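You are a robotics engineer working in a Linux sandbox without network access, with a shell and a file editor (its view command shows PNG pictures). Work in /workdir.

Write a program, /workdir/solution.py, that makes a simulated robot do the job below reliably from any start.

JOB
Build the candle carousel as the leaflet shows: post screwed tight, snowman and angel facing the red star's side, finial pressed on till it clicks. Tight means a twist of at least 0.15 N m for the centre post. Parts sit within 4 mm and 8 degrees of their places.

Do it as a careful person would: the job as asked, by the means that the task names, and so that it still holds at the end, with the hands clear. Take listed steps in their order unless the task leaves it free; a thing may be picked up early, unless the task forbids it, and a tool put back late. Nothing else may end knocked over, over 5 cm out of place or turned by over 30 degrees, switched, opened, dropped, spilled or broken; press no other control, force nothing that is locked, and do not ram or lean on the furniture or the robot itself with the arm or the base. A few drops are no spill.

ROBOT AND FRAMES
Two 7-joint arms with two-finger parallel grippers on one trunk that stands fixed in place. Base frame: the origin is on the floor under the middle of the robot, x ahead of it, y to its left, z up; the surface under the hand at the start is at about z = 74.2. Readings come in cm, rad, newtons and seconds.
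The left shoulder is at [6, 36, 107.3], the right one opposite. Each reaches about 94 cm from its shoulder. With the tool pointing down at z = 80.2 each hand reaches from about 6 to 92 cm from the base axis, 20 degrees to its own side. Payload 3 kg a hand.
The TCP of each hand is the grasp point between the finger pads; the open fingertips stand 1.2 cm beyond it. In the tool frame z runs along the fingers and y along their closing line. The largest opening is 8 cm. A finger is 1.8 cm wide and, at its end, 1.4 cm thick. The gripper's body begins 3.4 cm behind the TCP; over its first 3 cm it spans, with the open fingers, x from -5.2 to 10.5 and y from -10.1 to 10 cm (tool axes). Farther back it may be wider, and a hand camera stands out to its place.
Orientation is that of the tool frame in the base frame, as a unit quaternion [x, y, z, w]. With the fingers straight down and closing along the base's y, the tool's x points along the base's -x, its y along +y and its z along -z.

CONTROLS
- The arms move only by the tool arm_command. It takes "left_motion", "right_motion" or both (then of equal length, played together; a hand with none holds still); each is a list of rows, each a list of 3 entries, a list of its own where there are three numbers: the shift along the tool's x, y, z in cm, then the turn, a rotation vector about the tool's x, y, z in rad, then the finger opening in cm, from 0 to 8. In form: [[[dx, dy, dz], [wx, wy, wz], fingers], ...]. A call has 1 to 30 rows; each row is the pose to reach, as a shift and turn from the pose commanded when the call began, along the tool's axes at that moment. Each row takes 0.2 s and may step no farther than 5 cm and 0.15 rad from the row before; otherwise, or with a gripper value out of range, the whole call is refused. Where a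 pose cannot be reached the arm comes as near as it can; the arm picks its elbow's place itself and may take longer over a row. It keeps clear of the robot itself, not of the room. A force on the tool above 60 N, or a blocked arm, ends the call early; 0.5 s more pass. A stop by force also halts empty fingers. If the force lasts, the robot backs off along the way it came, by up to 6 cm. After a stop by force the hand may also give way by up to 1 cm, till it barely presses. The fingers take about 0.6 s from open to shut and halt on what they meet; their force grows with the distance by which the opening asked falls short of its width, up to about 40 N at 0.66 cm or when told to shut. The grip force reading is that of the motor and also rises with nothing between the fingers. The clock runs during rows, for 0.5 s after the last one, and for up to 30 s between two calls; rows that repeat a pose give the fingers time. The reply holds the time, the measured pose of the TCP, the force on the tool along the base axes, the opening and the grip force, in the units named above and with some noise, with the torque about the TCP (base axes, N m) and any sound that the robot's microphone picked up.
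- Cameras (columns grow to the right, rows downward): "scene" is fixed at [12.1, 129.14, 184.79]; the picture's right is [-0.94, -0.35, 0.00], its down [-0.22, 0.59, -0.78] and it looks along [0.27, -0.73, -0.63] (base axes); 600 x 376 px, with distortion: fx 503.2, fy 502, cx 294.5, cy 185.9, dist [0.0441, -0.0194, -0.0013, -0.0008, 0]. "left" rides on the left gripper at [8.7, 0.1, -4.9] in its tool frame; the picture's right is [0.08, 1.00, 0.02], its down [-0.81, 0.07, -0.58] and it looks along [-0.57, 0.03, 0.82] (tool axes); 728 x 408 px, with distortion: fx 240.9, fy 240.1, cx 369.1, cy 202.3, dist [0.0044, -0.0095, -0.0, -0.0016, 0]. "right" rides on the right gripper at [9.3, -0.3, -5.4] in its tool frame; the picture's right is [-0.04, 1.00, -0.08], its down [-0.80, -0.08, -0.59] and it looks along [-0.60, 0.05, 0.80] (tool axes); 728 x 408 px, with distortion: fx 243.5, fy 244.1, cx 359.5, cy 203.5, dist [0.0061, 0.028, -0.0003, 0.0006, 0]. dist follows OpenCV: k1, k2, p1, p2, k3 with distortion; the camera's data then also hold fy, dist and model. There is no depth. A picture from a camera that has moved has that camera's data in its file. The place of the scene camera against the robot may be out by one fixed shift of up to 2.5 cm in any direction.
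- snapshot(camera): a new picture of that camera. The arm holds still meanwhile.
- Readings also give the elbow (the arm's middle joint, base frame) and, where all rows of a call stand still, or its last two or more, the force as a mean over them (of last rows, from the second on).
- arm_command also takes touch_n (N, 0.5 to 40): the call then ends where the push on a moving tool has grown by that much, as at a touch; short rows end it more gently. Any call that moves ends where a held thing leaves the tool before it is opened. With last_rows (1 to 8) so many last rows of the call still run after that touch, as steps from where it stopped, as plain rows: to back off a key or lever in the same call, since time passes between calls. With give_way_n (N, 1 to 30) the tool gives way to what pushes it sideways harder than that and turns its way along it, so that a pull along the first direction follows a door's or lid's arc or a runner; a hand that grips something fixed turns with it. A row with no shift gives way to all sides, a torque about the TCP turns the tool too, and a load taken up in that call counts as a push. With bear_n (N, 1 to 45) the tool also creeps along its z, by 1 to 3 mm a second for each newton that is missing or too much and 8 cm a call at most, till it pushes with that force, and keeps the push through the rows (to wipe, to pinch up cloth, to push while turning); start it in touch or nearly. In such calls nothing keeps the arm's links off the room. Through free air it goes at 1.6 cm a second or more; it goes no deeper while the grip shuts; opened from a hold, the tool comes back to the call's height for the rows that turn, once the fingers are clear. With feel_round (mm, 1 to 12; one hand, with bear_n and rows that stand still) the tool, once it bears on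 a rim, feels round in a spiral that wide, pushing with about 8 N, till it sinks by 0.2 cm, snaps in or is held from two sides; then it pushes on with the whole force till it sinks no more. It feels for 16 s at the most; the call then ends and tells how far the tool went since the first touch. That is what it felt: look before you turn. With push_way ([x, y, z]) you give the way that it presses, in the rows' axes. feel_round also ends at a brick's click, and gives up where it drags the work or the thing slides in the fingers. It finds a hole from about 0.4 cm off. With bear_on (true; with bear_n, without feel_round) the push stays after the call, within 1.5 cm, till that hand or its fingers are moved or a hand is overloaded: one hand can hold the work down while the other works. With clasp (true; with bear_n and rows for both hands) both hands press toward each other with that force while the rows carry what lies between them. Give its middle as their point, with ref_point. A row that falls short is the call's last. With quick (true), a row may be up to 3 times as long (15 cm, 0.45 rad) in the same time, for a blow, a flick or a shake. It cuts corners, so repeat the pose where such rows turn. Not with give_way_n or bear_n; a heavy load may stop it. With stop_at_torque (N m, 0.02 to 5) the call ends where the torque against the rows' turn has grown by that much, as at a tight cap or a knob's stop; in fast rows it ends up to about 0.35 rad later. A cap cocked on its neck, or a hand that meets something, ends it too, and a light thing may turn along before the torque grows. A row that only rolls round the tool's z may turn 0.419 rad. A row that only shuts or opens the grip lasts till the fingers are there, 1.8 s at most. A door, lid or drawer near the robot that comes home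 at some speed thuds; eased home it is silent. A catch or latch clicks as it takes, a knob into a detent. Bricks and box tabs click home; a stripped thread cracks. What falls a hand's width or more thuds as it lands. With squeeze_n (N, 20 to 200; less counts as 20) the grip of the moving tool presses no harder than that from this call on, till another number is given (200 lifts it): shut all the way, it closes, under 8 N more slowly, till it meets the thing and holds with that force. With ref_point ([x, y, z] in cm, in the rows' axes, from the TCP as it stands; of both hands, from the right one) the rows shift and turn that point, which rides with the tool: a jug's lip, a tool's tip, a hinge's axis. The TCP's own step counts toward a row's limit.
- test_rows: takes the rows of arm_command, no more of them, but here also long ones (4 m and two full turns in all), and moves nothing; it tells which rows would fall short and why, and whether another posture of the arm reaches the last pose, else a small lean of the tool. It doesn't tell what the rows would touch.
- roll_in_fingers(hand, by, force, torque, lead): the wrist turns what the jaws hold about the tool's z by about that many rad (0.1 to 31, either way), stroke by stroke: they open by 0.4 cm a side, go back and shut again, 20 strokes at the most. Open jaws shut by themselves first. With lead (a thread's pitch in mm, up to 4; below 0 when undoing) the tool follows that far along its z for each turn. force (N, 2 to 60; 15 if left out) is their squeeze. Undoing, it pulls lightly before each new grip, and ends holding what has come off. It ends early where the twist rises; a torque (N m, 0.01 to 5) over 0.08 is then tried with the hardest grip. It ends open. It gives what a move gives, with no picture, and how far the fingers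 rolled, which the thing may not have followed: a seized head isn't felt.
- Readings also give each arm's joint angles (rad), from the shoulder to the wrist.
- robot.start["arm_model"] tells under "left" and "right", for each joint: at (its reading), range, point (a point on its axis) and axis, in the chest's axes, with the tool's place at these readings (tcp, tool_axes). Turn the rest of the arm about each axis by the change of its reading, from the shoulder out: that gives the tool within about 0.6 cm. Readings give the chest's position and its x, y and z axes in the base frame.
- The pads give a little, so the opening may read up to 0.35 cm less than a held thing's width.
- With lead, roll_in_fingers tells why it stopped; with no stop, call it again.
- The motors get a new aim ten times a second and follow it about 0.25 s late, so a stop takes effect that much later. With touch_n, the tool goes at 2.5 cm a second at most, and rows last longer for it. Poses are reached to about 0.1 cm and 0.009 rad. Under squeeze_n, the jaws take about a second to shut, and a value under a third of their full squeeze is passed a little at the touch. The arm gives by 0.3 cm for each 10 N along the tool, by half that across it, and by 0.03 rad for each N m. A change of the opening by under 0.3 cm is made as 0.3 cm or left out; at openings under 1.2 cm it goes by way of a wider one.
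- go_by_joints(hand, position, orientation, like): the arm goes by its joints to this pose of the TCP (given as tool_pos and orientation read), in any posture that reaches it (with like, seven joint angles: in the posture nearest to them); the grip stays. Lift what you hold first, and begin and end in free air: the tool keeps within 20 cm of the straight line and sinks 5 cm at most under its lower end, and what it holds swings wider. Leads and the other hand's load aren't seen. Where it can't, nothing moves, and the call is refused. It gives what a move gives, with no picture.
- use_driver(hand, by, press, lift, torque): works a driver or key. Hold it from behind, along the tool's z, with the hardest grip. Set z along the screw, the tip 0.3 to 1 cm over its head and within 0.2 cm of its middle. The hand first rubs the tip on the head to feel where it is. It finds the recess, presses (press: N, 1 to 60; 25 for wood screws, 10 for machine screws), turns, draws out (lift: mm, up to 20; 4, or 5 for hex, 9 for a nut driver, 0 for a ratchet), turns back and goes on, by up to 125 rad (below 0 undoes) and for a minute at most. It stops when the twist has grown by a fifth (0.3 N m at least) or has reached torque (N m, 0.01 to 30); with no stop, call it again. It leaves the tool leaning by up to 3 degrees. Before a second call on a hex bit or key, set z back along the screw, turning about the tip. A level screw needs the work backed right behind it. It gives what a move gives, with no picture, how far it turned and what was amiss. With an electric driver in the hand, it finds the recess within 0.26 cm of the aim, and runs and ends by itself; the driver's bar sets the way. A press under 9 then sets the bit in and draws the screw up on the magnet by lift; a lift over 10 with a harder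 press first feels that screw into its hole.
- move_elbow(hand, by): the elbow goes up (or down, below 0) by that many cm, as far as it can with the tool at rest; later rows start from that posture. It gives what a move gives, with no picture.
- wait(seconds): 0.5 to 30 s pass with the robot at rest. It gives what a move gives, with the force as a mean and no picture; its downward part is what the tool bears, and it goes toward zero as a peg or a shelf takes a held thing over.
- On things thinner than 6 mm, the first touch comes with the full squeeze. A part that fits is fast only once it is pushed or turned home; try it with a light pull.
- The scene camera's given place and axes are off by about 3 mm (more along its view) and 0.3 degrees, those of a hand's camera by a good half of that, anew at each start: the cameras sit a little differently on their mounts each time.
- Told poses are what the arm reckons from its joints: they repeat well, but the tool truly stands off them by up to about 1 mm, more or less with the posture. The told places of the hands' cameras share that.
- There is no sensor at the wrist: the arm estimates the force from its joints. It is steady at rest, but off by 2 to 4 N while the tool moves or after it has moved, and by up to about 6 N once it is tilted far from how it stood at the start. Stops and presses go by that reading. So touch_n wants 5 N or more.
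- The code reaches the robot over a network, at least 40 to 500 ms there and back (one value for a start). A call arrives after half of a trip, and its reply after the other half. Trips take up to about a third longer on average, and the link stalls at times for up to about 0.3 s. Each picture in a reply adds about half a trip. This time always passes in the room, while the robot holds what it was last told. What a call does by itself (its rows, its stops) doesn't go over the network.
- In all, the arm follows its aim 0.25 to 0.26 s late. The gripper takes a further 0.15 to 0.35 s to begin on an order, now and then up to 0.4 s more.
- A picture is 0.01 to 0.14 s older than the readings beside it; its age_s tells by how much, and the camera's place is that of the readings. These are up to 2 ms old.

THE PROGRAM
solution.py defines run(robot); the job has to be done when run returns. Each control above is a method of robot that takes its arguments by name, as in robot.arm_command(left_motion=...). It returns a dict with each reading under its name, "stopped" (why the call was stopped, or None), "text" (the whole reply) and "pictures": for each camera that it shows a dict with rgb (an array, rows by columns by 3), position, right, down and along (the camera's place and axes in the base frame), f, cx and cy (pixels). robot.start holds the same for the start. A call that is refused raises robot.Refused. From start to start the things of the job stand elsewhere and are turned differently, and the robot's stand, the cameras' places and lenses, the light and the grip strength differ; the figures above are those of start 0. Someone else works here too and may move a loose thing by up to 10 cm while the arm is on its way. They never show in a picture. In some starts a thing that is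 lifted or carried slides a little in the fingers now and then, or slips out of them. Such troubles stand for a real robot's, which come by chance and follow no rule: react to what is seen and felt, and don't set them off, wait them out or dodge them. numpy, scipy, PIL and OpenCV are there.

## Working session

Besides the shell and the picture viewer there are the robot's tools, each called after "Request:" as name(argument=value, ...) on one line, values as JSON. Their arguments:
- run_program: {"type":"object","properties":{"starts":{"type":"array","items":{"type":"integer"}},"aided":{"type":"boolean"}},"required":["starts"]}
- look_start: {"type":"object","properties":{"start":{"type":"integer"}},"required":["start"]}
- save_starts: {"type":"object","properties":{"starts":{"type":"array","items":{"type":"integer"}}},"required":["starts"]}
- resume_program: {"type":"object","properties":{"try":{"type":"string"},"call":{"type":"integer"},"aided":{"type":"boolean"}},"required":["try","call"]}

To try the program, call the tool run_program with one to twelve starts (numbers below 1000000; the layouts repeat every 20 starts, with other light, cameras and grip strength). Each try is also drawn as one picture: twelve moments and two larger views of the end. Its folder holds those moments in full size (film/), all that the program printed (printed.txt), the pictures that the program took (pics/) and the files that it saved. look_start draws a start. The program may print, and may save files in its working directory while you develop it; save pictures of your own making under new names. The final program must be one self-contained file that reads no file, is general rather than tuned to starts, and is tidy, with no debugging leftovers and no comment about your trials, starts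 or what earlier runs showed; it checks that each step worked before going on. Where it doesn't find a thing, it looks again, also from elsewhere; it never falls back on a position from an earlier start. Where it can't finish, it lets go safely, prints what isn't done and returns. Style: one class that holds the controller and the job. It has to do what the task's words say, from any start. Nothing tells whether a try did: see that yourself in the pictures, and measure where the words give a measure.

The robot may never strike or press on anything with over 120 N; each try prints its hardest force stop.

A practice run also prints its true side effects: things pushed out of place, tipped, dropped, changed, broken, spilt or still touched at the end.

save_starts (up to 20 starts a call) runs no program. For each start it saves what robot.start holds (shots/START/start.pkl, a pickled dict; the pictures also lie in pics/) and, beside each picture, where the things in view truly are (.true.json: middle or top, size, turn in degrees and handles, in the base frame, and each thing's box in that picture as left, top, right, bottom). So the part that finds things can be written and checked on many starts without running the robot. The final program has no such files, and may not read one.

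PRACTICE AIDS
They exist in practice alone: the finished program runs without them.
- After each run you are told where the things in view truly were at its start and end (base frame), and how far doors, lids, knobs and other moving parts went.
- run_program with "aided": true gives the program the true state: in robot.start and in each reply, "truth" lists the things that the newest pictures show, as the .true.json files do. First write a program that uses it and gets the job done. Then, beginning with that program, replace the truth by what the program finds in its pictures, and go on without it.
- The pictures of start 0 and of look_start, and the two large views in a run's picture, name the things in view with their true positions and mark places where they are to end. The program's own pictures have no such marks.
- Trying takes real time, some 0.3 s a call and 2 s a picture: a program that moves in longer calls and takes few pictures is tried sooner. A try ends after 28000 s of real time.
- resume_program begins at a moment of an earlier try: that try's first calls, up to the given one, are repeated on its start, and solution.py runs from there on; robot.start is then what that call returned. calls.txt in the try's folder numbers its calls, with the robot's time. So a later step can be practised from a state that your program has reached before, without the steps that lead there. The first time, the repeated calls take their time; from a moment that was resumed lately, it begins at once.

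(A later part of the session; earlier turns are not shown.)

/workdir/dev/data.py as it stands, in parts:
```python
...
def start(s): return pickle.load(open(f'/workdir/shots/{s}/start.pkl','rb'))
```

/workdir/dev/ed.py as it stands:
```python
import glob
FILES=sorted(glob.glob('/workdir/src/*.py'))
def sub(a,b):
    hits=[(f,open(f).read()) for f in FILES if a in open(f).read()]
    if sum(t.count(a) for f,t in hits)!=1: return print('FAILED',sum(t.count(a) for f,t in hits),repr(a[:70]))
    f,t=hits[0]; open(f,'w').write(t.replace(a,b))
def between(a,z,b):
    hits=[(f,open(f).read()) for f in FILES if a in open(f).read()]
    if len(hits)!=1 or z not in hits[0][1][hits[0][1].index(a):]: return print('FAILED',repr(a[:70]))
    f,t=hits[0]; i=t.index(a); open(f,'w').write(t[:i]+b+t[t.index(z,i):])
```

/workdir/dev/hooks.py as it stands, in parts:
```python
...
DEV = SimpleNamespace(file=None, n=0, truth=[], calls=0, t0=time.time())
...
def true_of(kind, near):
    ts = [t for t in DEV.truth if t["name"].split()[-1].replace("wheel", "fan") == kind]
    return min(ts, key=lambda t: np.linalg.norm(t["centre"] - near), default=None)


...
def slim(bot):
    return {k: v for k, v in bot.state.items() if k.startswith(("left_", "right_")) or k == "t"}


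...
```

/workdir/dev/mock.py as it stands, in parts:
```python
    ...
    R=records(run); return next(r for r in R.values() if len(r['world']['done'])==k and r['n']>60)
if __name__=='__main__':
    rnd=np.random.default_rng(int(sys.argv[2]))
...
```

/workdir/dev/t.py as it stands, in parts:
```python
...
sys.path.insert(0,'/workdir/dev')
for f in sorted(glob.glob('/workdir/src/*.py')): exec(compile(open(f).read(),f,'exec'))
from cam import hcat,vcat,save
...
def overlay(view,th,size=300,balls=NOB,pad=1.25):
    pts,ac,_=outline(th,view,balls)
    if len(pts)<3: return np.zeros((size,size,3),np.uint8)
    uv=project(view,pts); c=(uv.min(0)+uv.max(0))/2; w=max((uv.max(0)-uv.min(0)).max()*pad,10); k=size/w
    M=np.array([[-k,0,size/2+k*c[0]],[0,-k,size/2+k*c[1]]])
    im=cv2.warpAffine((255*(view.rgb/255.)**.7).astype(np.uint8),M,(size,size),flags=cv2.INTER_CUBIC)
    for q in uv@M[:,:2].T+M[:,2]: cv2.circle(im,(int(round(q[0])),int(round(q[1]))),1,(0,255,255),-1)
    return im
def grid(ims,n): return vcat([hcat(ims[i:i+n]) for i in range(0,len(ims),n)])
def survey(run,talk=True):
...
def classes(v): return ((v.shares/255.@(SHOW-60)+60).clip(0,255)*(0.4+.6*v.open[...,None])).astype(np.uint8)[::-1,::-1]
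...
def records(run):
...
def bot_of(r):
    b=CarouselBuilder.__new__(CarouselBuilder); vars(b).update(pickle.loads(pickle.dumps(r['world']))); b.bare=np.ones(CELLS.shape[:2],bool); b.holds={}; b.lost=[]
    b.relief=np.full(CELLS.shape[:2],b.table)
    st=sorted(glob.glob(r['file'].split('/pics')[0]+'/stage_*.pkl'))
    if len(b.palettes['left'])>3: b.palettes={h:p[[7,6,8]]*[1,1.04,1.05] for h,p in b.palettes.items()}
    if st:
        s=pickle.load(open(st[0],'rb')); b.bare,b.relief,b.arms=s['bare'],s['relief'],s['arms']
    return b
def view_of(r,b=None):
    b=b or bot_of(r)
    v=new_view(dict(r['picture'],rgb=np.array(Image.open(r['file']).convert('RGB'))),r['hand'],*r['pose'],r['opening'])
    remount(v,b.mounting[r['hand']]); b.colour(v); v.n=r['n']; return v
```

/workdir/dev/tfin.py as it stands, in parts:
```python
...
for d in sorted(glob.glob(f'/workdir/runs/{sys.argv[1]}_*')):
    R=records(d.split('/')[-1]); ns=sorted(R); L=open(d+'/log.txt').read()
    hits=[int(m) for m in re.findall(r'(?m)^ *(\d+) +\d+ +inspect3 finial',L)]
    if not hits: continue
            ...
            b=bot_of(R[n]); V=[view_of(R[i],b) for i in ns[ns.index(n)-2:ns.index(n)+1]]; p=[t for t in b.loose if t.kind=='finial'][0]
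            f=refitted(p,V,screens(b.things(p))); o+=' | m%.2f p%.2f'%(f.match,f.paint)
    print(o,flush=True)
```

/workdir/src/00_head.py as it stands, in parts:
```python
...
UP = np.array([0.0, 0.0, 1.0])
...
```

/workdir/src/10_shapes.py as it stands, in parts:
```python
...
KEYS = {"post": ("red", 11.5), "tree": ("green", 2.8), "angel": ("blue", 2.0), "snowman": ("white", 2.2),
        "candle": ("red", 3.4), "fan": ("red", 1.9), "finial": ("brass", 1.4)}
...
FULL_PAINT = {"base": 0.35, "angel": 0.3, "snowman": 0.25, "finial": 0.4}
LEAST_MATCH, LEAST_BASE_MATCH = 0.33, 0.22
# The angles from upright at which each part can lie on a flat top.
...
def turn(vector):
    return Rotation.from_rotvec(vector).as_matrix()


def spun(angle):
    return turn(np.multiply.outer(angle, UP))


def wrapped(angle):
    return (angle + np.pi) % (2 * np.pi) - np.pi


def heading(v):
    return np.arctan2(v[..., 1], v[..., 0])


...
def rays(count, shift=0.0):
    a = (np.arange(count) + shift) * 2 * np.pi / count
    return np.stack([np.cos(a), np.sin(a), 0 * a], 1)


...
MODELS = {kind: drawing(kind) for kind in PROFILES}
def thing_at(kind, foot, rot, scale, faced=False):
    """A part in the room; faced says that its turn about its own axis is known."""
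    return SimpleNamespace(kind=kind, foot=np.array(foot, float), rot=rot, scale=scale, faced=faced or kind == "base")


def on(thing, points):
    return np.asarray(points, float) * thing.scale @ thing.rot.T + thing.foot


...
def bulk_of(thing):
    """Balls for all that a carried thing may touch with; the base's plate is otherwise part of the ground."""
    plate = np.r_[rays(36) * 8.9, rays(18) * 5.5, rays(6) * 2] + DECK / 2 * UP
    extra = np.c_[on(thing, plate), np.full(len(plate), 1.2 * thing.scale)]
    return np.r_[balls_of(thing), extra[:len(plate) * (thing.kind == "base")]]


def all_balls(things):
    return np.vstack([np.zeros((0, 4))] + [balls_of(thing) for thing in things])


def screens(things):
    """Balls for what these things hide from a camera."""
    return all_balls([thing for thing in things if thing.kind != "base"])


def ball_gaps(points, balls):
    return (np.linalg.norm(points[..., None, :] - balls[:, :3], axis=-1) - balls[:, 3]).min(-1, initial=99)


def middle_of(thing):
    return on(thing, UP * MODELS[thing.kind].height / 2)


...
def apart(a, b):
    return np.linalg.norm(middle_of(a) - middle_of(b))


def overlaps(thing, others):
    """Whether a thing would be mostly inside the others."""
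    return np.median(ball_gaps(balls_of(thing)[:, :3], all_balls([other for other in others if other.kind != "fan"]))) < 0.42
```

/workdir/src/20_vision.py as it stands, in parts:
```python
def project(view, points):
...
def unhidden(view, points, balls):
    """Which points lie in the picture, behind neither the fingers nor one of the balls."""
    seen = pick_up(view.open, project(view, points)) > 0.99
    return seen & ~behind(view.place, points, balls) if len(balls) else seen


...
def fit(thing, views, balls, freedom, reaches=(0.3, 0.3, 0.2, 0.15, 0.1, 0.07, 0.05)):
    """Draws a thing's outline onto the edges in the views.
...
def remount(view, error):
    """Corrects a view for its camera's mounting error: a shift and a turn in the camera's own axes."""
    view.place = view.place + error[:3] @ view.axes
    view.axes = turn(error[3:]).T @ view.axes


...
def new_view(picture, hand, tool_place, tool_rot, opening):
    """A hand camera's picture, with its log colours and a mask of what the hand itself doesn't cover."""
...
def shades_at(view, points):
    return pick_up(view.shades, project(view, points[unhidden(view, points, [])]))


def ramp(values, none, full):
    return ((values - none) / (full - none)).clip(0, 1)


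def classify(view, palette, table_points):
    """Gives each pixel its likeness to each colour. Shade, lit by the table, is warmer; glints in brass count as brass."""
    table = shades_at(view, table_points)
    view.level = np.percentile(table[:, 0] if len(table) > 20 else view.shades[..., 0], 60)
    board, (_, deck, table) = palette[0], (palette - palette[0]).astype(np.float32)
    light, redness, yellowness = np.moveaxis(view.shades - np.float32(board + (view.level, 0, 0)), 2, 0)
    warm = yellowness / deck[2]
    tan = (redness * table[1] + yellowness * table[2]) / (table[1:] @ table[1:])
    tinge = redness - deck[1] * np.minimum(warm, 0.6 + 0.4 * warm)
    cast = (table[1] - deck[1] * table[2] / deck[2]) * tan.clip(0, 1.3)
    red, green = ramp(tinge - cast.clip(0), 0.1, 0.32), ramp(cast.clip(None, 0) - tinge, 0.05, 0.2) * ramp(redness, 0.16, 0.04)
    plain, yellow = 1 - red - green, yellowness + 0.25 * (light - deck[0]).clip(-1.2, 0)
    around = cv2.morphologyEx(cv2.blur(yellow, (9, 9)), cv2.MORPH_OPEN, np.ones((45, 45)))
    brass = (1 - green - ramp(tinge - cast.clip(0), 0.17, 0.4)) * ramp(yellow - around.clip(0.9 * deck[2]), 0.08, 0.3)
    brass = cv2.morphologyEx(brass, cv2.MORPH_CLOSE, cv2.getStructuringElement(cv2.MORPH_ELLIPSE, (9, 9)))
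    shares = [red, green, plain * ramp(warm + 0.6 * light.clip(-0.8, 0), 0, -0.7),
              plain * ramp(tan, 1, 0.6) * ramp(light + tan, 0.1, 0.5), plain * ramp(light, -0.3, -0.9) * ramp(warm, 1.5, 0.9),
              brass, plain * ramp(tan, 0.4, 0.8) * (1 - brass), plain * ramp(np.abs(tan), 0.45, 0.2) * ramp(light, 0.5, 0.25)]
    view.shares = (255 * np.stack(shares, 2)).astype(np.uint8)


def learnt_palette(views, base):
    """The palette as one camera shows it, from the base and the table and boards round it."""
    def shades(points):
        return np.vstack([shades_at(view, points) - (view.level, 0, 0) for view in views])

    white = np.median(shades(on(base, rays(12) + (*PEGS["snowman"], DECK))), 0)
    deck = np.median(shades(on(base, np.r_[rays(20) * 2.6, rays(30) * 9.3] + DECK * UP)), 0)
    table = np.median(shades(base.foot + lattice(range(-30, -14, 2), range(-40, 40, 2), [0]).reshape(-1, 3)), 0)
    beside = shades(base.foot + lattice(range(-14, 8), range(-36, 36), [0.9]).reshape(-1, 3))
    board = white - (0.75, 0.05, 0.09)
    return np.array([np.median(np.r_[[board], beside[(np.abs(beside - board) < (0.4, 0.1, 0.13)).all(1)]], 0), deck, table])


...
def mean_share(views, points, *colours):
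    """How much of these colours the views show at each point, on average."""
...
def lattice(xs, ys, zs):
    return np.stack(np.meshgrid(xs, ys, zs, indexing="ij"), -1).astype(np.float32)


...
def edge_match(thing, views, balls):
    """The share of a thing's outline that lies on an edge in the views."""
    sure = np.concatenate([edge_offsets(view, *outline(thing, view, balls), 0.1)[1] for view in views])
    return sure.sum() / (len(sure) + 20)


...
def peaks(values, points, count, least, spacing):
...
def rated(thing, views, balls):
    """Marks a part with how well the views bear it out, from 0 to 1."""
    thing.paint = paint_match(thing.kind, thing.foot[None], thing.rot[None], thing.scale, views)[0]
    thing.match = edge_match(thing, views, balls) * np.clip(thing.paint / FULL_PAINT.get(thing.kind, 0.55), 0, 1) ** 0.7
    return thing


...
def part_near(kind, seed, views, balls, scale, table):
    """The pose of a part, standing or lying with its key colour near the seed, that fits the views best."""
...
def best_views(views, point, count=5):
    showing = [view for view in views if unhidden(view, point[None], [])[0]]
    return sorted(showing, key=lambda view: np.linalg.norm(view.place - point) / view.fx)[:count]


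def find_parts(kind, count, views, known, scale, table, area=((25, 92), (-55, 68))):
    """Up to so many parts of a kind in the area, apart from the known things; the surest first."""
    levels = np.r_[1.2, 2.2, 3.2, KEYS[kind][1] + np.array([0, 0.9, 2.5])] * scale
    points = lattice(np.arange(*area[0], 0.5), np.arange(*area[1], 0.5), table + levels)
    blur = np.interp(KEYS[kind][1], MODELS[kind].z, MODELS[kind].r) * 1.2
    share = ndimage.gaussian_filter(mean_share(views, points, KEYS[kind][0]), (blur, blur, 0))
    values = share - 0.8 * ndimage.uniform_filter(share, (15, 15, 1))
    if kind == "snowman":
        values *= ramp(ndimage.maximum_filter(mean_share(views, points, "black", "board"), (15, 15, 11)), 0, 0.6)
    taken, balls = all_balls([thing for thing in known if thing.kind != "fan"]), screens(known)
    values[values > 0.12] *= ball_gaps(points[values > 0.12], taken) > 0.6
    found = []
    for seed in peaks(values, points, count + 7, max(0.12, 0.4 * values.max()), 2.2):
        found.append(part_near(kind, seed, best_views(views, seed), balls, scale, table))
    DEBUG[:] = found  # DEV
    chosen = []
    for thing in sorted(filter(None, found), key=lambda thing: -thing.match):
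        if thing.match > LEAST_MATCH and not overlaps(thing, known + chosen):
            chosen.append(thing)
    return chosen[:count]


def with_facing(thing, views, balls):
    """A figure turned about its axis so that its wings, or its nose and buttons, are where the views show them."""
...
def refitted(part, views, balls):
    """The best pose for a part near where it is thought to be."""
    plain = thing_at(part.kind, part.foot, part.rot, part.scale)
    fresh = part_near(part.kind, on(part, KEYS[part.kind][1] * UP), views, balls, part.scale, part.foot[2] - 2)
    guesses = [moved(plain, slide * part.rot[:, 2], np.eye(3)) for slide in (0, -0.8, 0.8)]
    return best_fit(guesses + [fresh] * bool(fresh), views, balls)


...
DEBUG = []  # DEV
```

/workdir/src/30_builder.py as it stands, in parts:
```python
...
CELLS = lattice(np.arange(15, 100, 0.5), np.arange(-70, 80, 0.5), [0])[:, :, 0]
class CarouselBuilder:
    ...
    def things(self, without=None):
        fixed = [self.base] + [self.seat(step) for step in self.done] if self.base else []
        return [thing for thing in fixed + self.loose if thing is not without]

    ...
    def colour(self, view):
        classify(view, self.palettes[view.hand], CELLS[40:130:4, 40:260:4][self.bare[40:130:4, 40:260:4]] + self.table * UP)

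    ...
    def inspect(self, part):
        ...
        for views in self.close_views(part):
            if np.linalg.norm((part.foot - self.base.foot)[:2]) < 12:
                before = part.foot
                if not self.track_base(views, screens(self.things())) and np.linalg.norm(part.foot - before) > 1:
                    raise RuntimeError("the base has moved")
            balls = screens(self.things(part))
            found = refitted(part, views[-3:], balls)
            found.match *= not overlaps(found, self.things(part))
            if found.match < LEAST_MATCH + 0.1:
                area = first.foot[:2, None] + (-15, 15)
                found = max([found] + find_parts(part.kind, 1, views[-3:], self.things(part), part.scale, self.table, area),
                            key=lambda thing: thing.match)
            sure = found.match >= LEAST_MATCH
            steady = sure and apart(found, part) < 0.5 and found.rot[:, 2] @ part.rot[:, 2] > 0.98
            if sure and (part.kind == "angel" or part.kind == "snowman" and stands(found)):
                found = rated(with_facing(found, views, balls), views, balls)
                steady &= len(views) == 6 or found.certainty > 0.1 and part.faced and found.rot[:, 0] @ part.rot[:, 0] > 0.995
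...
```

```bash
cd /workdir && cat > /tmp/a.py <<'EOF'
exec(open('/workdir/dev/t.py').read())
R=records('030_start1015'); ns=sorted(R)
r=R[[n for n in ns if n>40][0]]; b=bot_of(r)
post=[t for t in b.loose if t.kind=='post'][0]; print(post.foot,b.table,b.base.scale,[ (t.foot[2]-b.table).round(2) for t in b.loose if t.kind=='candle'])
c=np.round((post.foot[:2]-CELLS[0,0,:2])*2).astype(int)
print(np.round((b.relief[c[0]-6:c[0]+7,c[1]-6:c[1]+7]-b.table)).astype(int))
cand=[t for t in b.loose if t.kind=='candle'][0]
ims=[]
for th,rr,zs in ((post,1.45,(0.9,2.4,3.4)),(cand,1.2,(0.9,2.4))):
    k=0
    for n in ns[::-1]:
        pos=np.array(R[n]['picture']['position'])
        if np.linalg.norm(pos-th.foot)<24 and k<4:
            v=view_of(R[n]); s=b.base.scale
            if not unhidden(v,th.foot[None]+UP,[])[0]: continue
            k+=1
            cc=project(v,th.foot+1*UP); S=250; kk=S/(8*v.fx/((th.foot-v.place)@v.axes[2]))
            M=np.array([[-kk,0,S/2+kk*cc[0]],[0,-kk,S/2+kk*cc[1]]]); im=cv2.warpAffine(v.rgb,M,(S,S),flags=cv2.INTER_CUBIC)
            for z in zs:
                for q in project(v,np.r_[th.foot[:2],b.table]+(rays(30)*rr+z*UP)*s)@M[:,:2].T+M[:,2]: cv2.circle(im,(int(q[0]),int(q[1])),1,(0,255,255),-1)
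            ims.append(im)
cv2.imwrite('/tmp/c.png',grid(ims,4)[...,::-1])
EOF
python /tmp/a.py
```

```text
[57.32 31.5  74.97] 73.9402069822178 1.0275204147265282 [np.float64(0.93), np.float64(0.96), np.float64(0.87), np.float64(1.2)]
[[1 1 1 1 1 1 1 1 1 1 1 1 1]
 [1 1 1 1 1 1 1 1 1 1 1 1 1]
 [1 1 1 1 1 1 2 2 2 1 1 1 1]
 [1 1 1 1 1 2 2 2 2 2 1 1 1]
 [1 1 1 2 2 2 2 2 2 2 2 1 1]
 [1 1 1 2 2 2 2 2 2 2 2 1 1]
 [1 1 1 2 2 2 2 2 2 2 2 1 1]
 [1 1 1 2 2 2 2 2 2 2 1 1 1]
 [1 1 1 1 2 2 2 2 2 2 1 1 1]
 [1 1 1 1 1 1 1 1 1 1 1 1 1]
 [1 1 1 1 1 1 1 1 1 1 1 1 1]
 [1 1 1 1 1 1 1 1 1 1 1 1 1]
 [1 1 1 1 1 1 1 1 1 1 1 1 1]]
```

View /tmp/c.png

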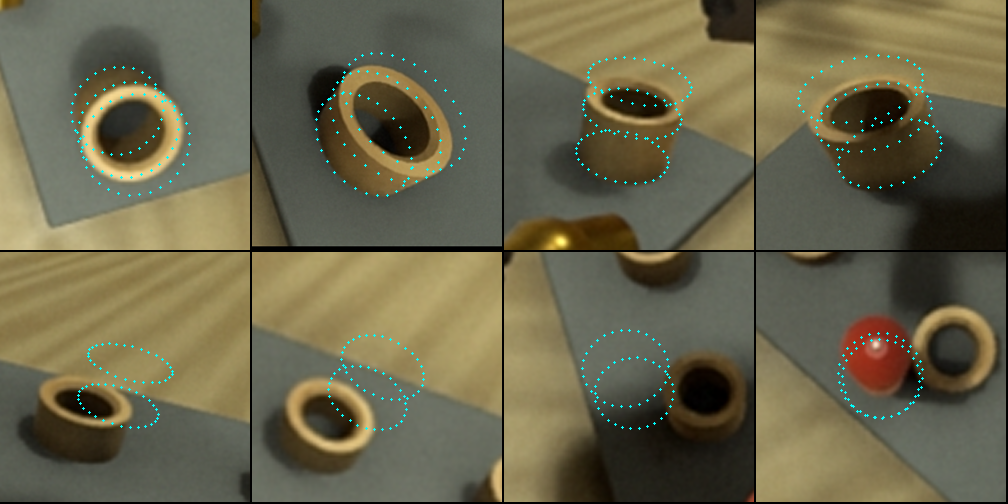

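```bash
cd /workdir && cat > dev/replay.py <<'EOF'
exec(open('/workdir/dev/t.py').read())
import json,os
def log(*a): pass
def log_view(*a): pass
def log_fit(*a): pass
def truth_of_start(s):
    T=[]
    for f in glob.glob(f'/workdir/shots/{s}/pics/*.true.json'):
        j=json.load(open(f)); T+=j if isinstance(j,list) else j['things']
    return T
def shots_of(run):
    d=f'/workdir/runs/{run}'; s=int(run.split('start')[1])
    if os.path.exists(d+'/views.pkl'):
        return [dict(file=r['file'],hand=r['hand'],picture=r['picture'],pose=r['pose'],opening=r['opening'],truth=r['truth']) for r in records(run).values()]
    st=pickle.load(open(f'/workdir/shots/{s}/start.pkl','rb')); out=[]
    for p in sorted((p for p in glob.glob(d+'/pics/*.png') if '/000_' not in p),key=lambda p:int(p.split('/')[-1].split('_')[0])):
        h=p.split('_')[-1][:-4]; j=json.load(open(p[:-4]+'.json')); p0=st['pictures'][h]
        R0=Rotation.from_quat(st[h+'_orientation']).as_matrix(); A0=np.array([p0['right'],p0['down'],p0['along']]).T
        j['along']=j.get('along',j.get('looks_along',j.get('forward'))); A=np.array([j['right'],j['down'],j['along']]).T
        R=A@A0.T@R0; P=np.array(j['position'])-R@R0.T@(np.array(p0['position'])-st[h+'_tool_pos'])
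        out.append(dict(file=p,hand=h,picture={**{k:v for k,v in p0.items() if k!='rgb'},**{k:j[k] for k in ('position','right','down','along')}},pose=(P,R),opening=8.,truth=None))
    return out
def raw_view(r): return new_view(dict(r['picture'],rgb=np.array(Image.open(r['file']).convert('RGB'))),r['hand'],*r['pose'],r['opening'])
class Stop(Exception): pass
class Replay(CarouselBuilder):
    def glide(self,*a,**k): return True
    def park(self,h): self.active=None
    def travel(self,h,*a): self.active=h
    def look(self,hand):
        r=self.S[self.k]; self.k+=1; v=raw_view(r); remount(v,self.mounting[v.hand]); self.colour(v); return v
    def map_table(self,views):
        super().map_table(views); self.nv=len(views); raise Stop
def surveyed(run,fresh=False):
    f=f'/workdir/dev/cache/{run}.pkl'; os.makedirs('/workdir/dev/cache',exist_ok=True)
    if fresh or not os.path.exists(f):
        s=int(run.split('start')[1]); p=f'/workdir/shots/{s}/start.pkl'
        b=Replay(SimpleNamespace(start=pickle.load(open(p if os.path.exists(p) else '/workdir/shots/0/start.pkl','rb')))); b.S=shots_of(run); b.k=0
        try: b.survey()
        except Stop: pass
        b.state=slim(b); pickle.dump({k:v for k,v in vars(b).items() if k!='robot'},open(f,'wb'))
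    b=Replay.__new__(Replay); vars(b).update(pickle.load(open(f,'rb'))); return b
def views_of(b,a=None,z=None):
    k=b.k; b.k=k-b.nv if a is None else a; V=[b.look(0) for _ in range(b.nv if a is None else z-a)]; b.k=k; return V
RUNS=sorted({d.split('start')[1]:d.split('/')[-1] for d in sorted(glob.glob('/workdir/runs/02[0126-8]_*'))}.values())
EOF
head -c 600 shots/1016/pics/000_left.true.json; echo
cat > /tmp/a.py <<'EOF'
exec(open('/workdir/dev/replay.py').read())
for run in RUNS[int(sys.argv[1])::2]:
    try:
        b=surveyed(run); f=[t for t in b.loose if t.kind=='finial']
        print(run[9:],len(b.loose),'%.2f'%f[0].match if f else '-',end=' | ',flush=True)
    except Exception as e: print(run,repr(e))
EOF
time (OMP_NUM_THREADS=1 python /tmp/a.py 0 > /tmp/o0 & OMP_NUM_THREADS=1 python /tmp/a.py 1 > /tmp/o1; wait); cat /tmp/o0 /tmp/o1
```

```text
{"time_s": 0.0, "things": [{"name": "carousel base", "centre": [76.4, -5.6, 75.8], "size": [20.4, 20.4, 4.0], "yaw": -105.0, "tilt": 0, "foot_top_z": [73.9, 77.8], "box": [241, 229, 352, 310]}, {"name": "fan wheel", "centre": [79.3, 23.7, 76.2], "size": [16.4, 16.4, 2.9], "yaw": 42.0, "tilt": 0, "foot_top_z": [74.8, 77.6], "box": [408, 241, 488, 300]}, {"name": "wooden tree", "centre": [65.1, -26.8, 78.3], "size": [3.3, 3.3, 7.2], "yaw": -26.0, "tilt": 0, "foot_top_z": [74.8, 81.9], "box": [130, 228, 170, 267]}, {"name": "wooden snowman", "centre": [70.4, -28.1, 78.1], "size": [3.2, 3.2, 6.7],
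20 10 0.52 | 24 10 0.53 | 29 10 0.55 | 31 10 0.56 | 34 10 0.56 | 38 10 0.52 | 42 10 0.54 | 44 10 0.56 | 46 10 0.55 | 49 10 0.60 | 55 10 0.55 | 57 10 0.61 | 40 10 0.59 | 47 10 0.59 | 51 10 0.59 | 54 10 0.52 | 59 10 0.57 | 69 10 0.59 | 64 10 0.58 | 66 10 0.55 | 71 10 0.53 | 76 10 0.54 | 80 10 0.62 | 97 10 0.57 | 1001 10 0.51 | 1003 10 0.54 | 1005 10 0.35 | 1007 10 0.59 | 1009 10 0.60 | 1011 10 0.58 | 1013 10 0.57 | 1015 10 0.55 | 1017 10 0.56 | 1019 10 0.59 | 21 10 0.59 | 27 10 0.55 | 30 10 0.55 | 32 10 0.57 | 36 10 0.59 | 39 10 0.59 | 43 10 0.57 | 45 10 0.36 | 48 9 0.42 | 53 10 0.58 | 56 10 0.57 | 35 10 0.56 | 41 10 0.50 | 50 10 0.57 | 52 10 0.59 | 58 10 0.57 | 62 10 0.59 | 63 10 0.58 | 65 10 0.53 | 68 9 0.61 | 73 10 0.59 | 77 10 0.57 | 85 10 0.57 | 1000 10 0.42 | 1002 10 0.51 | 1004 10 0.57 | 1006 10 0.58 | 1008 10 0.60 | 1010 10 0.57 | 1012 10 0.57 | 1014 10 0.56 | 1016 9 - | 1018 10 0.55 | 
real	9m0.681s
user	17m40.901s
sys	0m1.463s
```

```bash
cd /workdir && cat > dev/fin2.py <<'EOF'
exec(open('/workdir/dev/replay.py').read())
def true_finial(run,b,V):
    s=int(run.split('start')[1]); T=[t for r in b.S[b.k-b.nv:b.k][::-1] for t in r['truth'] or []] or truth_of_start(s)
    t=[t for t in T if 'finial' in t['name']]
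    if not t: return [t for t in b.loose if t.kind=='finial'][0]
    t=t[0]; c=np.array(t['centre']); W=best_views(V,c); G=[]
    for a in np.arange(0,6.28,.3) if t['tilt']>20 else [0]:
        rot=spun(a)@turn([0,np.radians(t['tilt']),0]); g=thing_at('finial',c-rot[:,2]*1.7*b.base.scale,rot,b.base.scale)
        G.append((edge_match(g,W,NOB),g))
    G=[fit(g,W,NOB,np.diag([.3,.3,.2,0,0,.15,0])) for _,g in sorted(G,key=lambda p:-p[0])[:5]]
    return max(G,key=lambda g:edge_match(g,W,NOB))
if __name__=='__main__':
    out={}; ims=[]
    for run in RUNS:
        b=surveyed(run); V=views_of(b); f=true_finial(run,b,V); out[run]=f
        W=best_views(V,middle_of(f)); rated(f,W,NOB)
        g=[t for t in b.loose if t.kind=='finial']
        ins=np.vstack([shades_at(v,on(f,MODELS['finial'].skin[:,:3]*(.7,.7,.9)+(0,0,.1))) for v in W]); ou=np.vstack([shades_at(v,middle_of(f)+rays(30)*3.2) for v in W])
        m,o=np.median(ins,0),np.median(ou,0)
        if f.paint<.45 or not g or apart(g[0],f)>.5: print(run[9:],'m%.2f p%.2f'%(f.match,f.paint),'d%.1f'%apart(g[0],f) if g else '-',(m-o).round(2),'bg',o[1:].round(2),'deck',b.palettes['left'][1].round(2),'brd',b.palettes['left'][0,1:].round(2))
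        v=W[0]; c=project(v,middle_of(f)); k=100/(7*v.fx/((middle_of(f)-v.place)@v.axes[2]))
        im=cv2.warpAffine(v.rgb,np.array([[k,0,50-k*c[0]],[0,k,50-k*c[1]]]),(100,100),flags=cv2.INTER_CUBIC); cv2.putText(im,run[9:]+' %.2f'%f.paint,(2,10),0,.35,(255,255,255)); ims.append(im)
    pickle.dump(out,open('/workdir/dev/cache/finials.pkl','wb'))
    cv2.imwrite('/tmp/c.png',grid(ims+[ims[0]*0]*(-len(ims)%10),10)[...,::-1])
EOF
time python dev/fin2.py
```

```text
20 m0.50 p0.42 d0.1 [-0.3   0.29  0.71] bg [-0.01  0.04] deck [0.03 0.21 0.4 ] brd [-0.07 -0.03]
45 m0.28 p0.20 d0.6 [-0.34  0.27  0.63] bg [0.21 0.13] deck [0.01 0.39 0.57] brd [ 0.06 -0.  ]
48 m0.48 p0.52 d1.2 [-0.77  0.15  0.44] bg [0.27 0.45] deck [-0.    0.29  0.47] brd [0.08 0.07]
56 m0.57 p0.44 d0.0 [-0.7   0.15  0.76] bg [0.2  0.36] deck [0.02 0.23 0.87] brd [0.   0.06]
57 m0.61 p0.43 d0.0 [-0.77  0.17  0.57] bg [0.37 0.33] deck [0.11 0.31 0.51] brd [0.11 0.1 ]
65 m0.42 p0.39 d0.0 [-0.44  0.22  0.58] bg [0.13 0.19] deck [-0.08  0.29  0.57] brd [0.06 0.04]
1000 m0.38 p0.27 d0.1 [-0.37  0.27  0.76] bg [0.08 0.09] deck [0.23 0.26 0.57] brd [0.03 0.03]
1005 m0.26 p0.21 d0.0 [-0.13  0.29  0.43] bg [0.07 0.32] deck [0.03 0.29 0.72] brd [0.   0.11]
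1016 m0.57 p0.50 - [-0.68  0.17  0.23] bg [0.17 0.64] deck [0.19 0.19 0.4 ] brd [-0.   -0.02]
real	0m35.545s
user	0m34.908s
sys	0m0.597s
```

View /tmp/c.png

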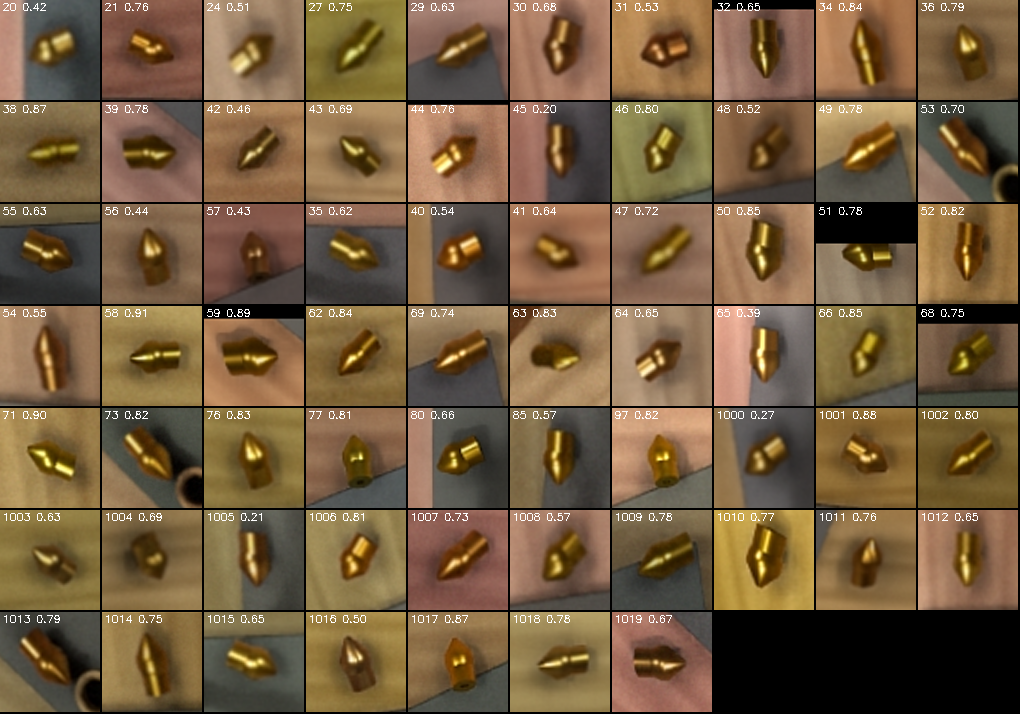

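```bash
cd /workdir && cat > dev/fin3.py <<'EOF'
exec(open('/workdir/dev/replay.py').read())
F=pickle.load(open('/workdir/dev/cache/finials.pkl','rb'))
def seeds(b,V,kind='finial'):
    scale,table=b.base.scale,b.table; known=[t for t in b.things() if t.kind!=kind]; area=((25, 92), (-55, 68))
    levels = np.r_[1.2, 2.2, 3.2, KEYS[kind][1] + np.array([0, 0.9, 2.5])] * scale
    points = lattice(np.arange(*area[0], 0.5), np.arange(*area[1], 0.5), table + levels)
    blur = np.interp(KEYS[kind][1], MODELS[kind].z, MODELS[kind].r) * 1.2
    share = ndimage.gaussian_filter(mean_share(V, points, KEYS[kind][0]), (blur, blur, 0))
    values = share - 0.8 * ndimage.uniform_filter(share, (15, 15, 1))
    taken = all_balls([thing for thing in known if thing.kind != "fan"])
    values[values > 0.12] *= ball_gaps(points[values > 0.12], taken) > 0.6
    return values,points
if __name__=='__main__':
    ims=[]
    for s in sys.argv[1:]:
        run=[r for r in RUNS if r.endswith('start'+s)][0]; b=surveyed(run); V=views_of(b); f=F[run]; c=middle_of(f)
        val,P=seeds(b,V); S=peaks(val,P,30,.12,2.2)
        print(s,[(k,round(float(val.ravel()[np.linalg.norm(P.reshape(-1,3)-p,axis=1).argmin()]),2)) for k,p in enumerate(S) if np.linalg.norm((p-c)[:2])<2],round(float(val.max()),2),np.round(S[:8]).astype(int).tolist())
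        v=best_views(V,c)[0]
        ims+=[cv2.resize(v.rgb[::-1,::-1],(500,280)),cv2.resize(classes(v),(500,280))]
    cv2.imwrite('/tmp/c.png',grid(ims,2)[...,::-1])
EOF
python dev/fin3.py 1016 1005 45
```

```text
1016 [(11, 0.42)] 0.57 [[87, -24, 75], [88, -8, 76], [86, -22, 76], [88, -5, 75], [87, -27, 75], [92, 11, 75], [88, -10, 75], [88, -2, 75]]
1005 [(6, 0.29)] 0.54 [[77, -9, 75], [78, 4, 74], [64, -8, 75], [64, 5, 75], [70, -3, 77], [76, -6, 77], [58, 30, 76], [70, 0, 77]]
45 [(5, 0.34)] 0.49 [[77, -9, 75], [78, 4, 75], [64, -8, 75], [64, 5, 75], [70, -1, 77], [58, 29, 76], [70, -4, 77], [66, 3, 75]]
```

View /tmp/c.png

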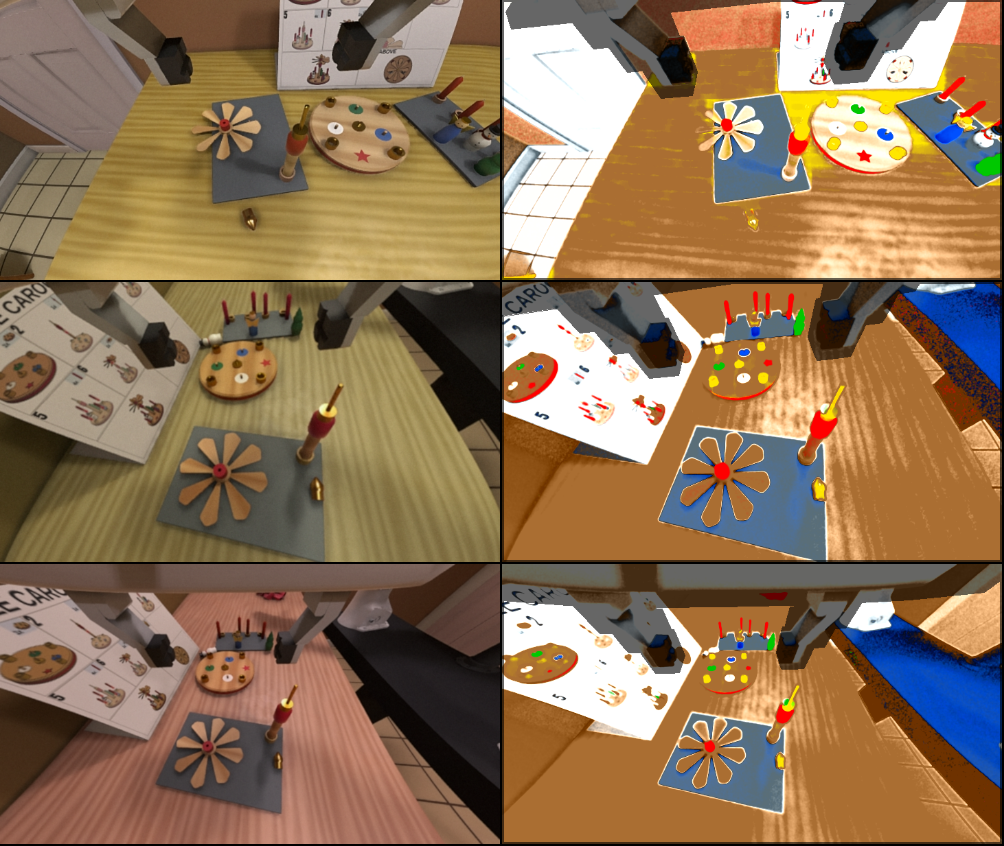

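```bash
cd /workdir && cp -r src /tmp/src_027 && cat > /tmp/a.py <<'EOF'
__name__='m'
exec(open('/workdir/dev/fin3.py').read())
src=open('/workdir/src/20_vision.py').read(); i=src.index('def classify'); body=src[i:src.index('def learnt_palette')]
body=body.replace("yellowness + 0.25 * (light - deck[0])","yellowness + A * redness + LC * (light - deck[0])").replace("around.clip(0.9 * deck[2])","around.clip(max(D * (deck[2] + A * deck[1]), C * (table[2] + A * table[1])))").replace("0.17, 0.4)) * ramp","G, G + 0.23)) * ramp")
exec(body)
PS=eval(sys.argv[1]); res={p:[] for p in PS}
for run in RUNS:
    b=surveyed(run); A,LC,D,C,G=PS[0]; V=views_of(b); f=F[run]; c=middle_of(f); W=best_views(V,c)
    for p in PS:
        A,LC,D,C,G=p
        for v in V: b.colour(v)
        rated(f,W,NOB); val,P=seeds(b,V)
        val*=~((np.linalg.norm(P[...,:2]-b.base.foot[:2],axis=-1)<10)&(P[...,2]<b.table+3))
        S=peaks(val,P,30,.1,2.2); k=[k for k,q in enumerate(S) if np.linalg.norm((q-c)[:2])<2]+[99]
        res[p].append((f.paint,f.match,k[0],int(run[9:])))
for p in PS:
    a=np.array(res[p]); o=a[:,0].argsort()[:5]; q=(-a[:,2]).argsort()[:4]
    print(p,'paint %.2f'%a[:,0].mean(),' '.join('%d:%.2f'%(a[i,3],a[i,0]) for i in o),'| match %.2f min %.2f'%(a[:,1].mean(),a[:,1].min()),'| rank',' '.join('%d:%d'%(a[i,3],a[i,2]) for i in q))
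EOF
time (OMP_NUM_THREADS=1 python /tmp/a.py "[(0,.25,.9,0,.17),(0,.25,.9,.85,.17),(0.5,.25,.9,.85,.17)]" > /tmp/o0 & OMP_NUM_THREADS=1 python /tmp/a.py "[(0.5,.25,.8,.85,.17),(0.5,.25,.8,.85,.23),(1,.3,.8,.85,.2)]" > /tmp/o1; wait); cat /tmp/o0 /tmp/o1
```

```text
(0, 0.25, 0.9, 0, 0.17) paint 0.69 45:0.20 1005:0.21 1000:0.27 65:0.39 20:0.42 | match 0.54 min 0.26 | rank 1016:11 1005:5 45:1 57:1
(0, 0.25, 0.9, 0.85, 0.17) paint 0.68 45:0.20 1005:0.21 1000:0.27 1016:0.37 65:0.39 | match 0.54 min 0.26 | rank 1005:5 45:1 57:1 24:0
(0.5, 0.25, 0.9, 0.85, 0.17) paint 0.73 45:0.26 1005:0.26 1000:0.32 65:0.45 20:0.46 | match 0.54 min 0.31 | rank 1005:5 57:1 24:0 20:0
(0.5, 0.25, 0.8, 0.85, 0.17) paint 0.76 45:0.32 1005:0.34 1000:0.37 65:0.52 20:0.54 | match 0.55 min 0.38 | rank 1005:2 65:1 20:0 21:0
(0.5, 0.25, 0.8, 0.85, 0.23) paint 0.76 45:0.32 1005:0.34 1000:0.38 65:0.53 20:0.54 | match 0.55 min 0.38 | rank 1005:3 65:1 20:0 21:0
(1, 0.3, 0.8, 0.85, 0.2) paint 0.77 45:0.34 1000:0.39 1005:0.40 20:0.50 65:0.56 | match 0.55 min 0.41 | rank 1005:3 65:1 1008:1 20:0
real	1m13.154s
user	2m23.800s
sys	0m1.081s
```

```bash
cd /workdir && sed -i "s#for f in sorted(glob.glob('/workdir/src/\*.py')): exec#import os\nfor f in sorted(glob.glob(os.environ.get('SRC','/workdir/src')+'/*.py')): exec#" dev/t.py && python - <<'EOF'
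exec(open('/workdir/dev/ed.py').read())
sub('''    plain, yellow = 1 - red - green, yellowness + 0.25 * (light - deck[0]).clip(-1.2, 0)
    around = cv2.morphologyEx(cv2.blur(yellow, (9, 9)), cv2.MORPH_OPEN, np.ones((45, 45)))
    brass = (1 - green - ramp(tinge - cast.clip(0), 0.17, 0.4)) * ramp(yellow - around.clip(0.9 * deck[2]), 0.08, 0.3)
''','''    plain, golden = 1 - red - green, yellowness + 0.6 * redness + 0.27 * (light - deck[0]).clip(-1.2, 0)
    around = cv2.morphologyEx(cv2.blur(golden, (9, 9)), cv2.MORPH_OPEN, np.ones((45, 45)))
    around = around.clip(max(0.8 * deck @ (0, 0.6, 1), 0.85 * table @ (0, 0.6, 1)).item())
    brass = (1 - green - ramp(tinge - cast.clip(0), 0.17, 0.4)) * ramp(golden - around, 0.08, 0.3)
''')
sub('''    taken, balls = all_balls([thing for thing in known if thing.kind != "fan"]), screens(known)
    values[values > 0.12] *= ball_gaps(points[values > 0.12], taken) > 0.6
    found = []
    for seed in peaks(values, points, count + 7, max(0.12, 0.4 * values.max()), 2.2):
        found.append(part_near(kind, seed, best_views(views, seed), balls, scale, table))
''','''    taken, balls = np.vstack([bulk_of(thing) for thing in known if thing.kind != "fan"]), screens(known)
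    values[values > 0.1] *= ball_gaps(points[values > 0.1], taken) > 0.6
    likely, found = len(peaks(values, points, count + 7, max(0.12, 0.4 * values.max()), 2.2)), []
    for seed in peaks(values, points, count + 17, 0.1, 2.2):
        if len(found) < likely or sum(thing.match > SURE_MATCH for thing in filter(None, found)) < count:
            found.append(part_near(kind, seed, best_views(views, seed), balls, scale, table))
''')
sub("LEAST_MATCH, LEAST_BASE_MATCH = 0.33, 0.22","LEAST_MATCH, SURE_MATCH, LEAST_BASE_MATCH = 0.33, 0.43, 0.22")
sub("found.match < LEAST_MATCH + 0.1:","found.match < SURE_MATCH:")
EOF
cat > dev/reg.py <<'EOF'
exec(open('/workdir/dev/t.py').read())
import re
def log(*a): pass
res={}
for d in sorted(glob.glob('/workdir/runs/02[126]_*')):
    R=records(d.split('/')[-1]); ns=sorted(R); L=open(d+'/log.txt').read()
    for kind in sys.argv[1:]:
        for n in [int(m) for m in re.findall(r'(?m)^ *(\d+) +\d+ +inspect3 '+kind,L)][:3]:
            b=bot_of(R[n]); V=[view_of(R[i],b) for i in ns[ns.index(n)-2:ns.index(n)+1]]; DEV.truth=R[n]['truth']
            ps=[t for t in b.loose if t.kind==kind]; t=true_of(kind,np.zeros(3))
            if not ps or not t or np.linalg.norm(middle_of(ps[0])-t['centre'])>1: continue
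            p=ps[0]; B=screens(b.things(p)); f=refitted(p,V,B); dy=0
            if kind=='angel':
                f=rated(with_facing(f,V,B),V,B)
                if t['tilt']<20: dy=np.degrees(wrapped(heading(f.rot[:,0])-np.radians(t['yaw'])))
            res.setdefault(kind,[]).append((f.match,f.paint,np.linalg.norm((middle_of(f)-t['centre'])[:2]),abs(np.degrees(np.arccos(f.rot[2,2].clip(-1,1)))-t['tilt']),abs(dy)))
for k,a in res.items():
    a=np.array(a); print(k,len(a),'mean',a.mean(0).round(3),'min',a.min(0)[:2],'p90',np.percentile(a,90,0)[2:],'max',a.max(0)[2:])
EOF
time (SRC=/tmp/src_027 OMP_NUM_THREADS=1 python dev/reg.py finial angel post > /tmp/o0 & OMP_NUM_THREADS=1 python dev/reg.py finial angel post > /tmp/o1; wait); cat /tmp/o0 /tmp/o1
```

```text
finial 48 mean [0.53 0.84 0.1  0.87 0.  ] min [0.48 0.52] p90 [0.18 1.21 0.  ] max [0.23 2.22 0.  ]
angel 87 mean [0.64 0.62 0.07 0.46 0.93] min [0.5  0.35] p90 [0.12 0.92 2.17] max [0.25 1.3  6.08]
post 105 mean [0.65 0.73 0.06 0.   0.  ] min [0.53 0.54] p90 [0.09 0.   0.  ] max [0.14 0.   0.  ]
finial 48 mean [0.52 0.87 0.1  0.92 0.  ] min [0.47 0.77] p90 [0.2  2.22 0.  ] max [0.23 3.11 0.  ]
angel 87 mean [0.64 0.64 0.07 0.47 0.9 ] min [0.5  0.41] p90 [0.12 0.94 2.01] max [0.25 1.33 6.24]
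post 105 mean [0.65 0.76 0.06 0.   0.  ] min [0.54 0.61] p90 [0.09 0.   0.  ] max [0.14 0.   0.  ]
real	2m21.117s
user	4m38.044s
sys	0m1.399s
```

```bash
cd /workdir && cat > /tmp/a.py <<'EOF'
__name__='m'
exec(open('/workdir/dev/fin3.py').read())
for run in RUNS[int(sys.argv[1])::2]:
    b=surveyed(run); V=views_of(b); f=F[run]; K=[t for t in b.things() if t.kind!='finial']
    g=find_parts('finial',1,V,K,b.base.scale,b.table)
    h=find_parts('finial',1,V,K+[f],b.base.scale,b.table)
    x=max([0]+[t.match for t in DEBUG if t and not overlaps(t,K+[f])])
    print(run[9:],'%.2f'%g[0].match+('' if apart(g[0],f)<.5 else ' d%.1f'%apart(g[0],f)) if g else '-','x%.2f'%x,middle_of(h[0]).round(0) if h else '',end='| ',flush=True)
EOF
time (OMP_NUM_THREADS=1 python /tmp/a.py 0 > /tmp/o0 & OMP_NUM_THREADS=1 python /tmp/a.py 1 > /tmp/o1; wait); cat /tmp/o0 /tmp/o1
```

```text
20 0.55 x0.24 | 24 0.53 x0.29 | 29 0.55 x0.40 [89. 29. 76.]| 31 0.57 x0.37 [66. 19. 76.]| 34 0.56 x0.31 | 38 0.54 x0.53 [ 65. -16.  74.]| 42 0.54 x0.31 | 44 0.57 x0.26 | 46 0.55 x0.24 | 49 0.61 x0.27 | 55 0.55 x0.00 | 57 0.60 x0.38 [64. 39. 76.]| 40 0.60 x0.14 | 47 0.58 x0.37 [69. 32. 76.]| 51 0.61 x0.27 | 54 0.51 x0.23 | 59 0.57 x0.22 | 69 0.60 x0.31 | 64 0.60 x0.35 [80. 41. 75.]| 66 0.56 x0.29 | 71 0.55 x0.31 | 76 0.54 x0.25 | 80 0.62 x0.31 | 97 0.58 x0.24 | 1001 0.52 x0.14 | 1003 0.54 x0.21 | 1005 0.48 x0.21 | 1007 0.60 x0.37 [64. 28. 78.]| 1009 0.59 x0.32 | 1011 0.58 x0.35 [87. 18. 76.]| 1013 0.58 x0.37 [84. 17. 77.]| 1015 0.55 x0.00 | 1017 0.57 x0.22 | 1019 0.58 x0.37 [84. 11. 76.]| 21 0.60 x0.31 | 27 0.56 x0.18 | 30 0.57 x0.44 [ 60. -19.  76.]| 32 0.59 x0.34 [62. 14. 76.]| 36 0.57 x0.27 | 39 0.59 x0.41 [76. 24. 75.]| 43 0.56 x0.22 | 45 0.44 x0.13 | 48 0.53 x0.25 | 53 0.59 x0.24 | 56 0.53 x0.35 [69. -3.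 76.]| 35 0.56 x0.28 | 41 0.50 x0.44 [69. 41. 76.]| 50 0.57 x0.24 | 52 0.59 x0.37 [89. 21. 76.]| 58 0.56 x0.18 | 62 0.59 x0.53 [ 74. -22.  74.]| 63 0.58 x0.36 [59. 33. 76.]| 65 0.53 x0.22 | 68 0.63 x0.49 [62. -8. 76.]| 73 0.58 x0.28 | 77 0.56 x0.36 [59.  7. 77.]| 85 0.57 x0.19 | 1000 0.53 x0.20 | 1002 0.53 x0.35 [80. 14. 75.]| 1004 0.56 x0.22 | 1006 0.57 x0.35 [82. 31. 77.]| 1008 0.60 x0.33 [72. 48. 76.]| 1010 0.57 x0.18 | 1012 0.58 x0.33 | 1014 0.57 x0.12 | 1016 0.49 x0.19 | 1018 0.56 x0.25 | 
real	2m50.319s
user	5m31.599s
sys	0m1.423s
```

```bash
cd /workdir && cat > /tmp/a.py <<'EOF'
__name__='m'
exec(open('/workdir/dev/fin3.py').read())
ims=[]
for s in sys.argv[1:]:
    run=[r for r in RUNS if r.endswith('start'+s)][0]
    b=surveyed(run); V=views_of(b); f=F[run]; K=[t for t in b.things() if t.kind!='finial']
    for h in find_parts('finial',1,V,K+[f],b.base.scale,b.table):
        print(s,round(h.match,2),round(h.paint,2),middle_of(h)-b.table*UP,h.rot[2,2].round(2))
        ims+=[overlay(v,h,160,pad=3) for v in (best_views(V,middle_of(h))*3)[:3]]
cv2.imwrite('/tmp/c.png',grid(ims+[ims[0]*0]*(-len(ims)%6),6)[...,::-1])
EOF
SRC=/tmp/src_027 python /tmp/a.py 38 62 68 30 41 39; echo; python /tmp/a.py 38 62 68 30 41 39
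```

```text
38 0.36 0.21 [58.14 29.2   2.98] 1.0
62 0.43 0.32 [53.51 24.38  2.57] 1.0
68 0.39 0.3 [61.98 -8.36  1.02] -0.57
41 0.33 0.36 [76.64 48.77  1.98] 0.1
39 0.36 0.29 [76.2  23.6   1.84] 1.0

38 0.53 0.38 [ 65.2  -15.61   0.9 ] -0.82
62 0.53 0.36 [ 74.23 -21.63   1.01] -0.76
68 0.49 0.35 [61.68 -7.68  1.94] 0.98
30 0.44 0.27 [ 59.97 -19.17   2.24] 0.92
41 0.44 0.36 [68.55 40.59  2.1 ] 1.0
39 0.41 0.33 [76.17 23.58  1.88] 1.0
```

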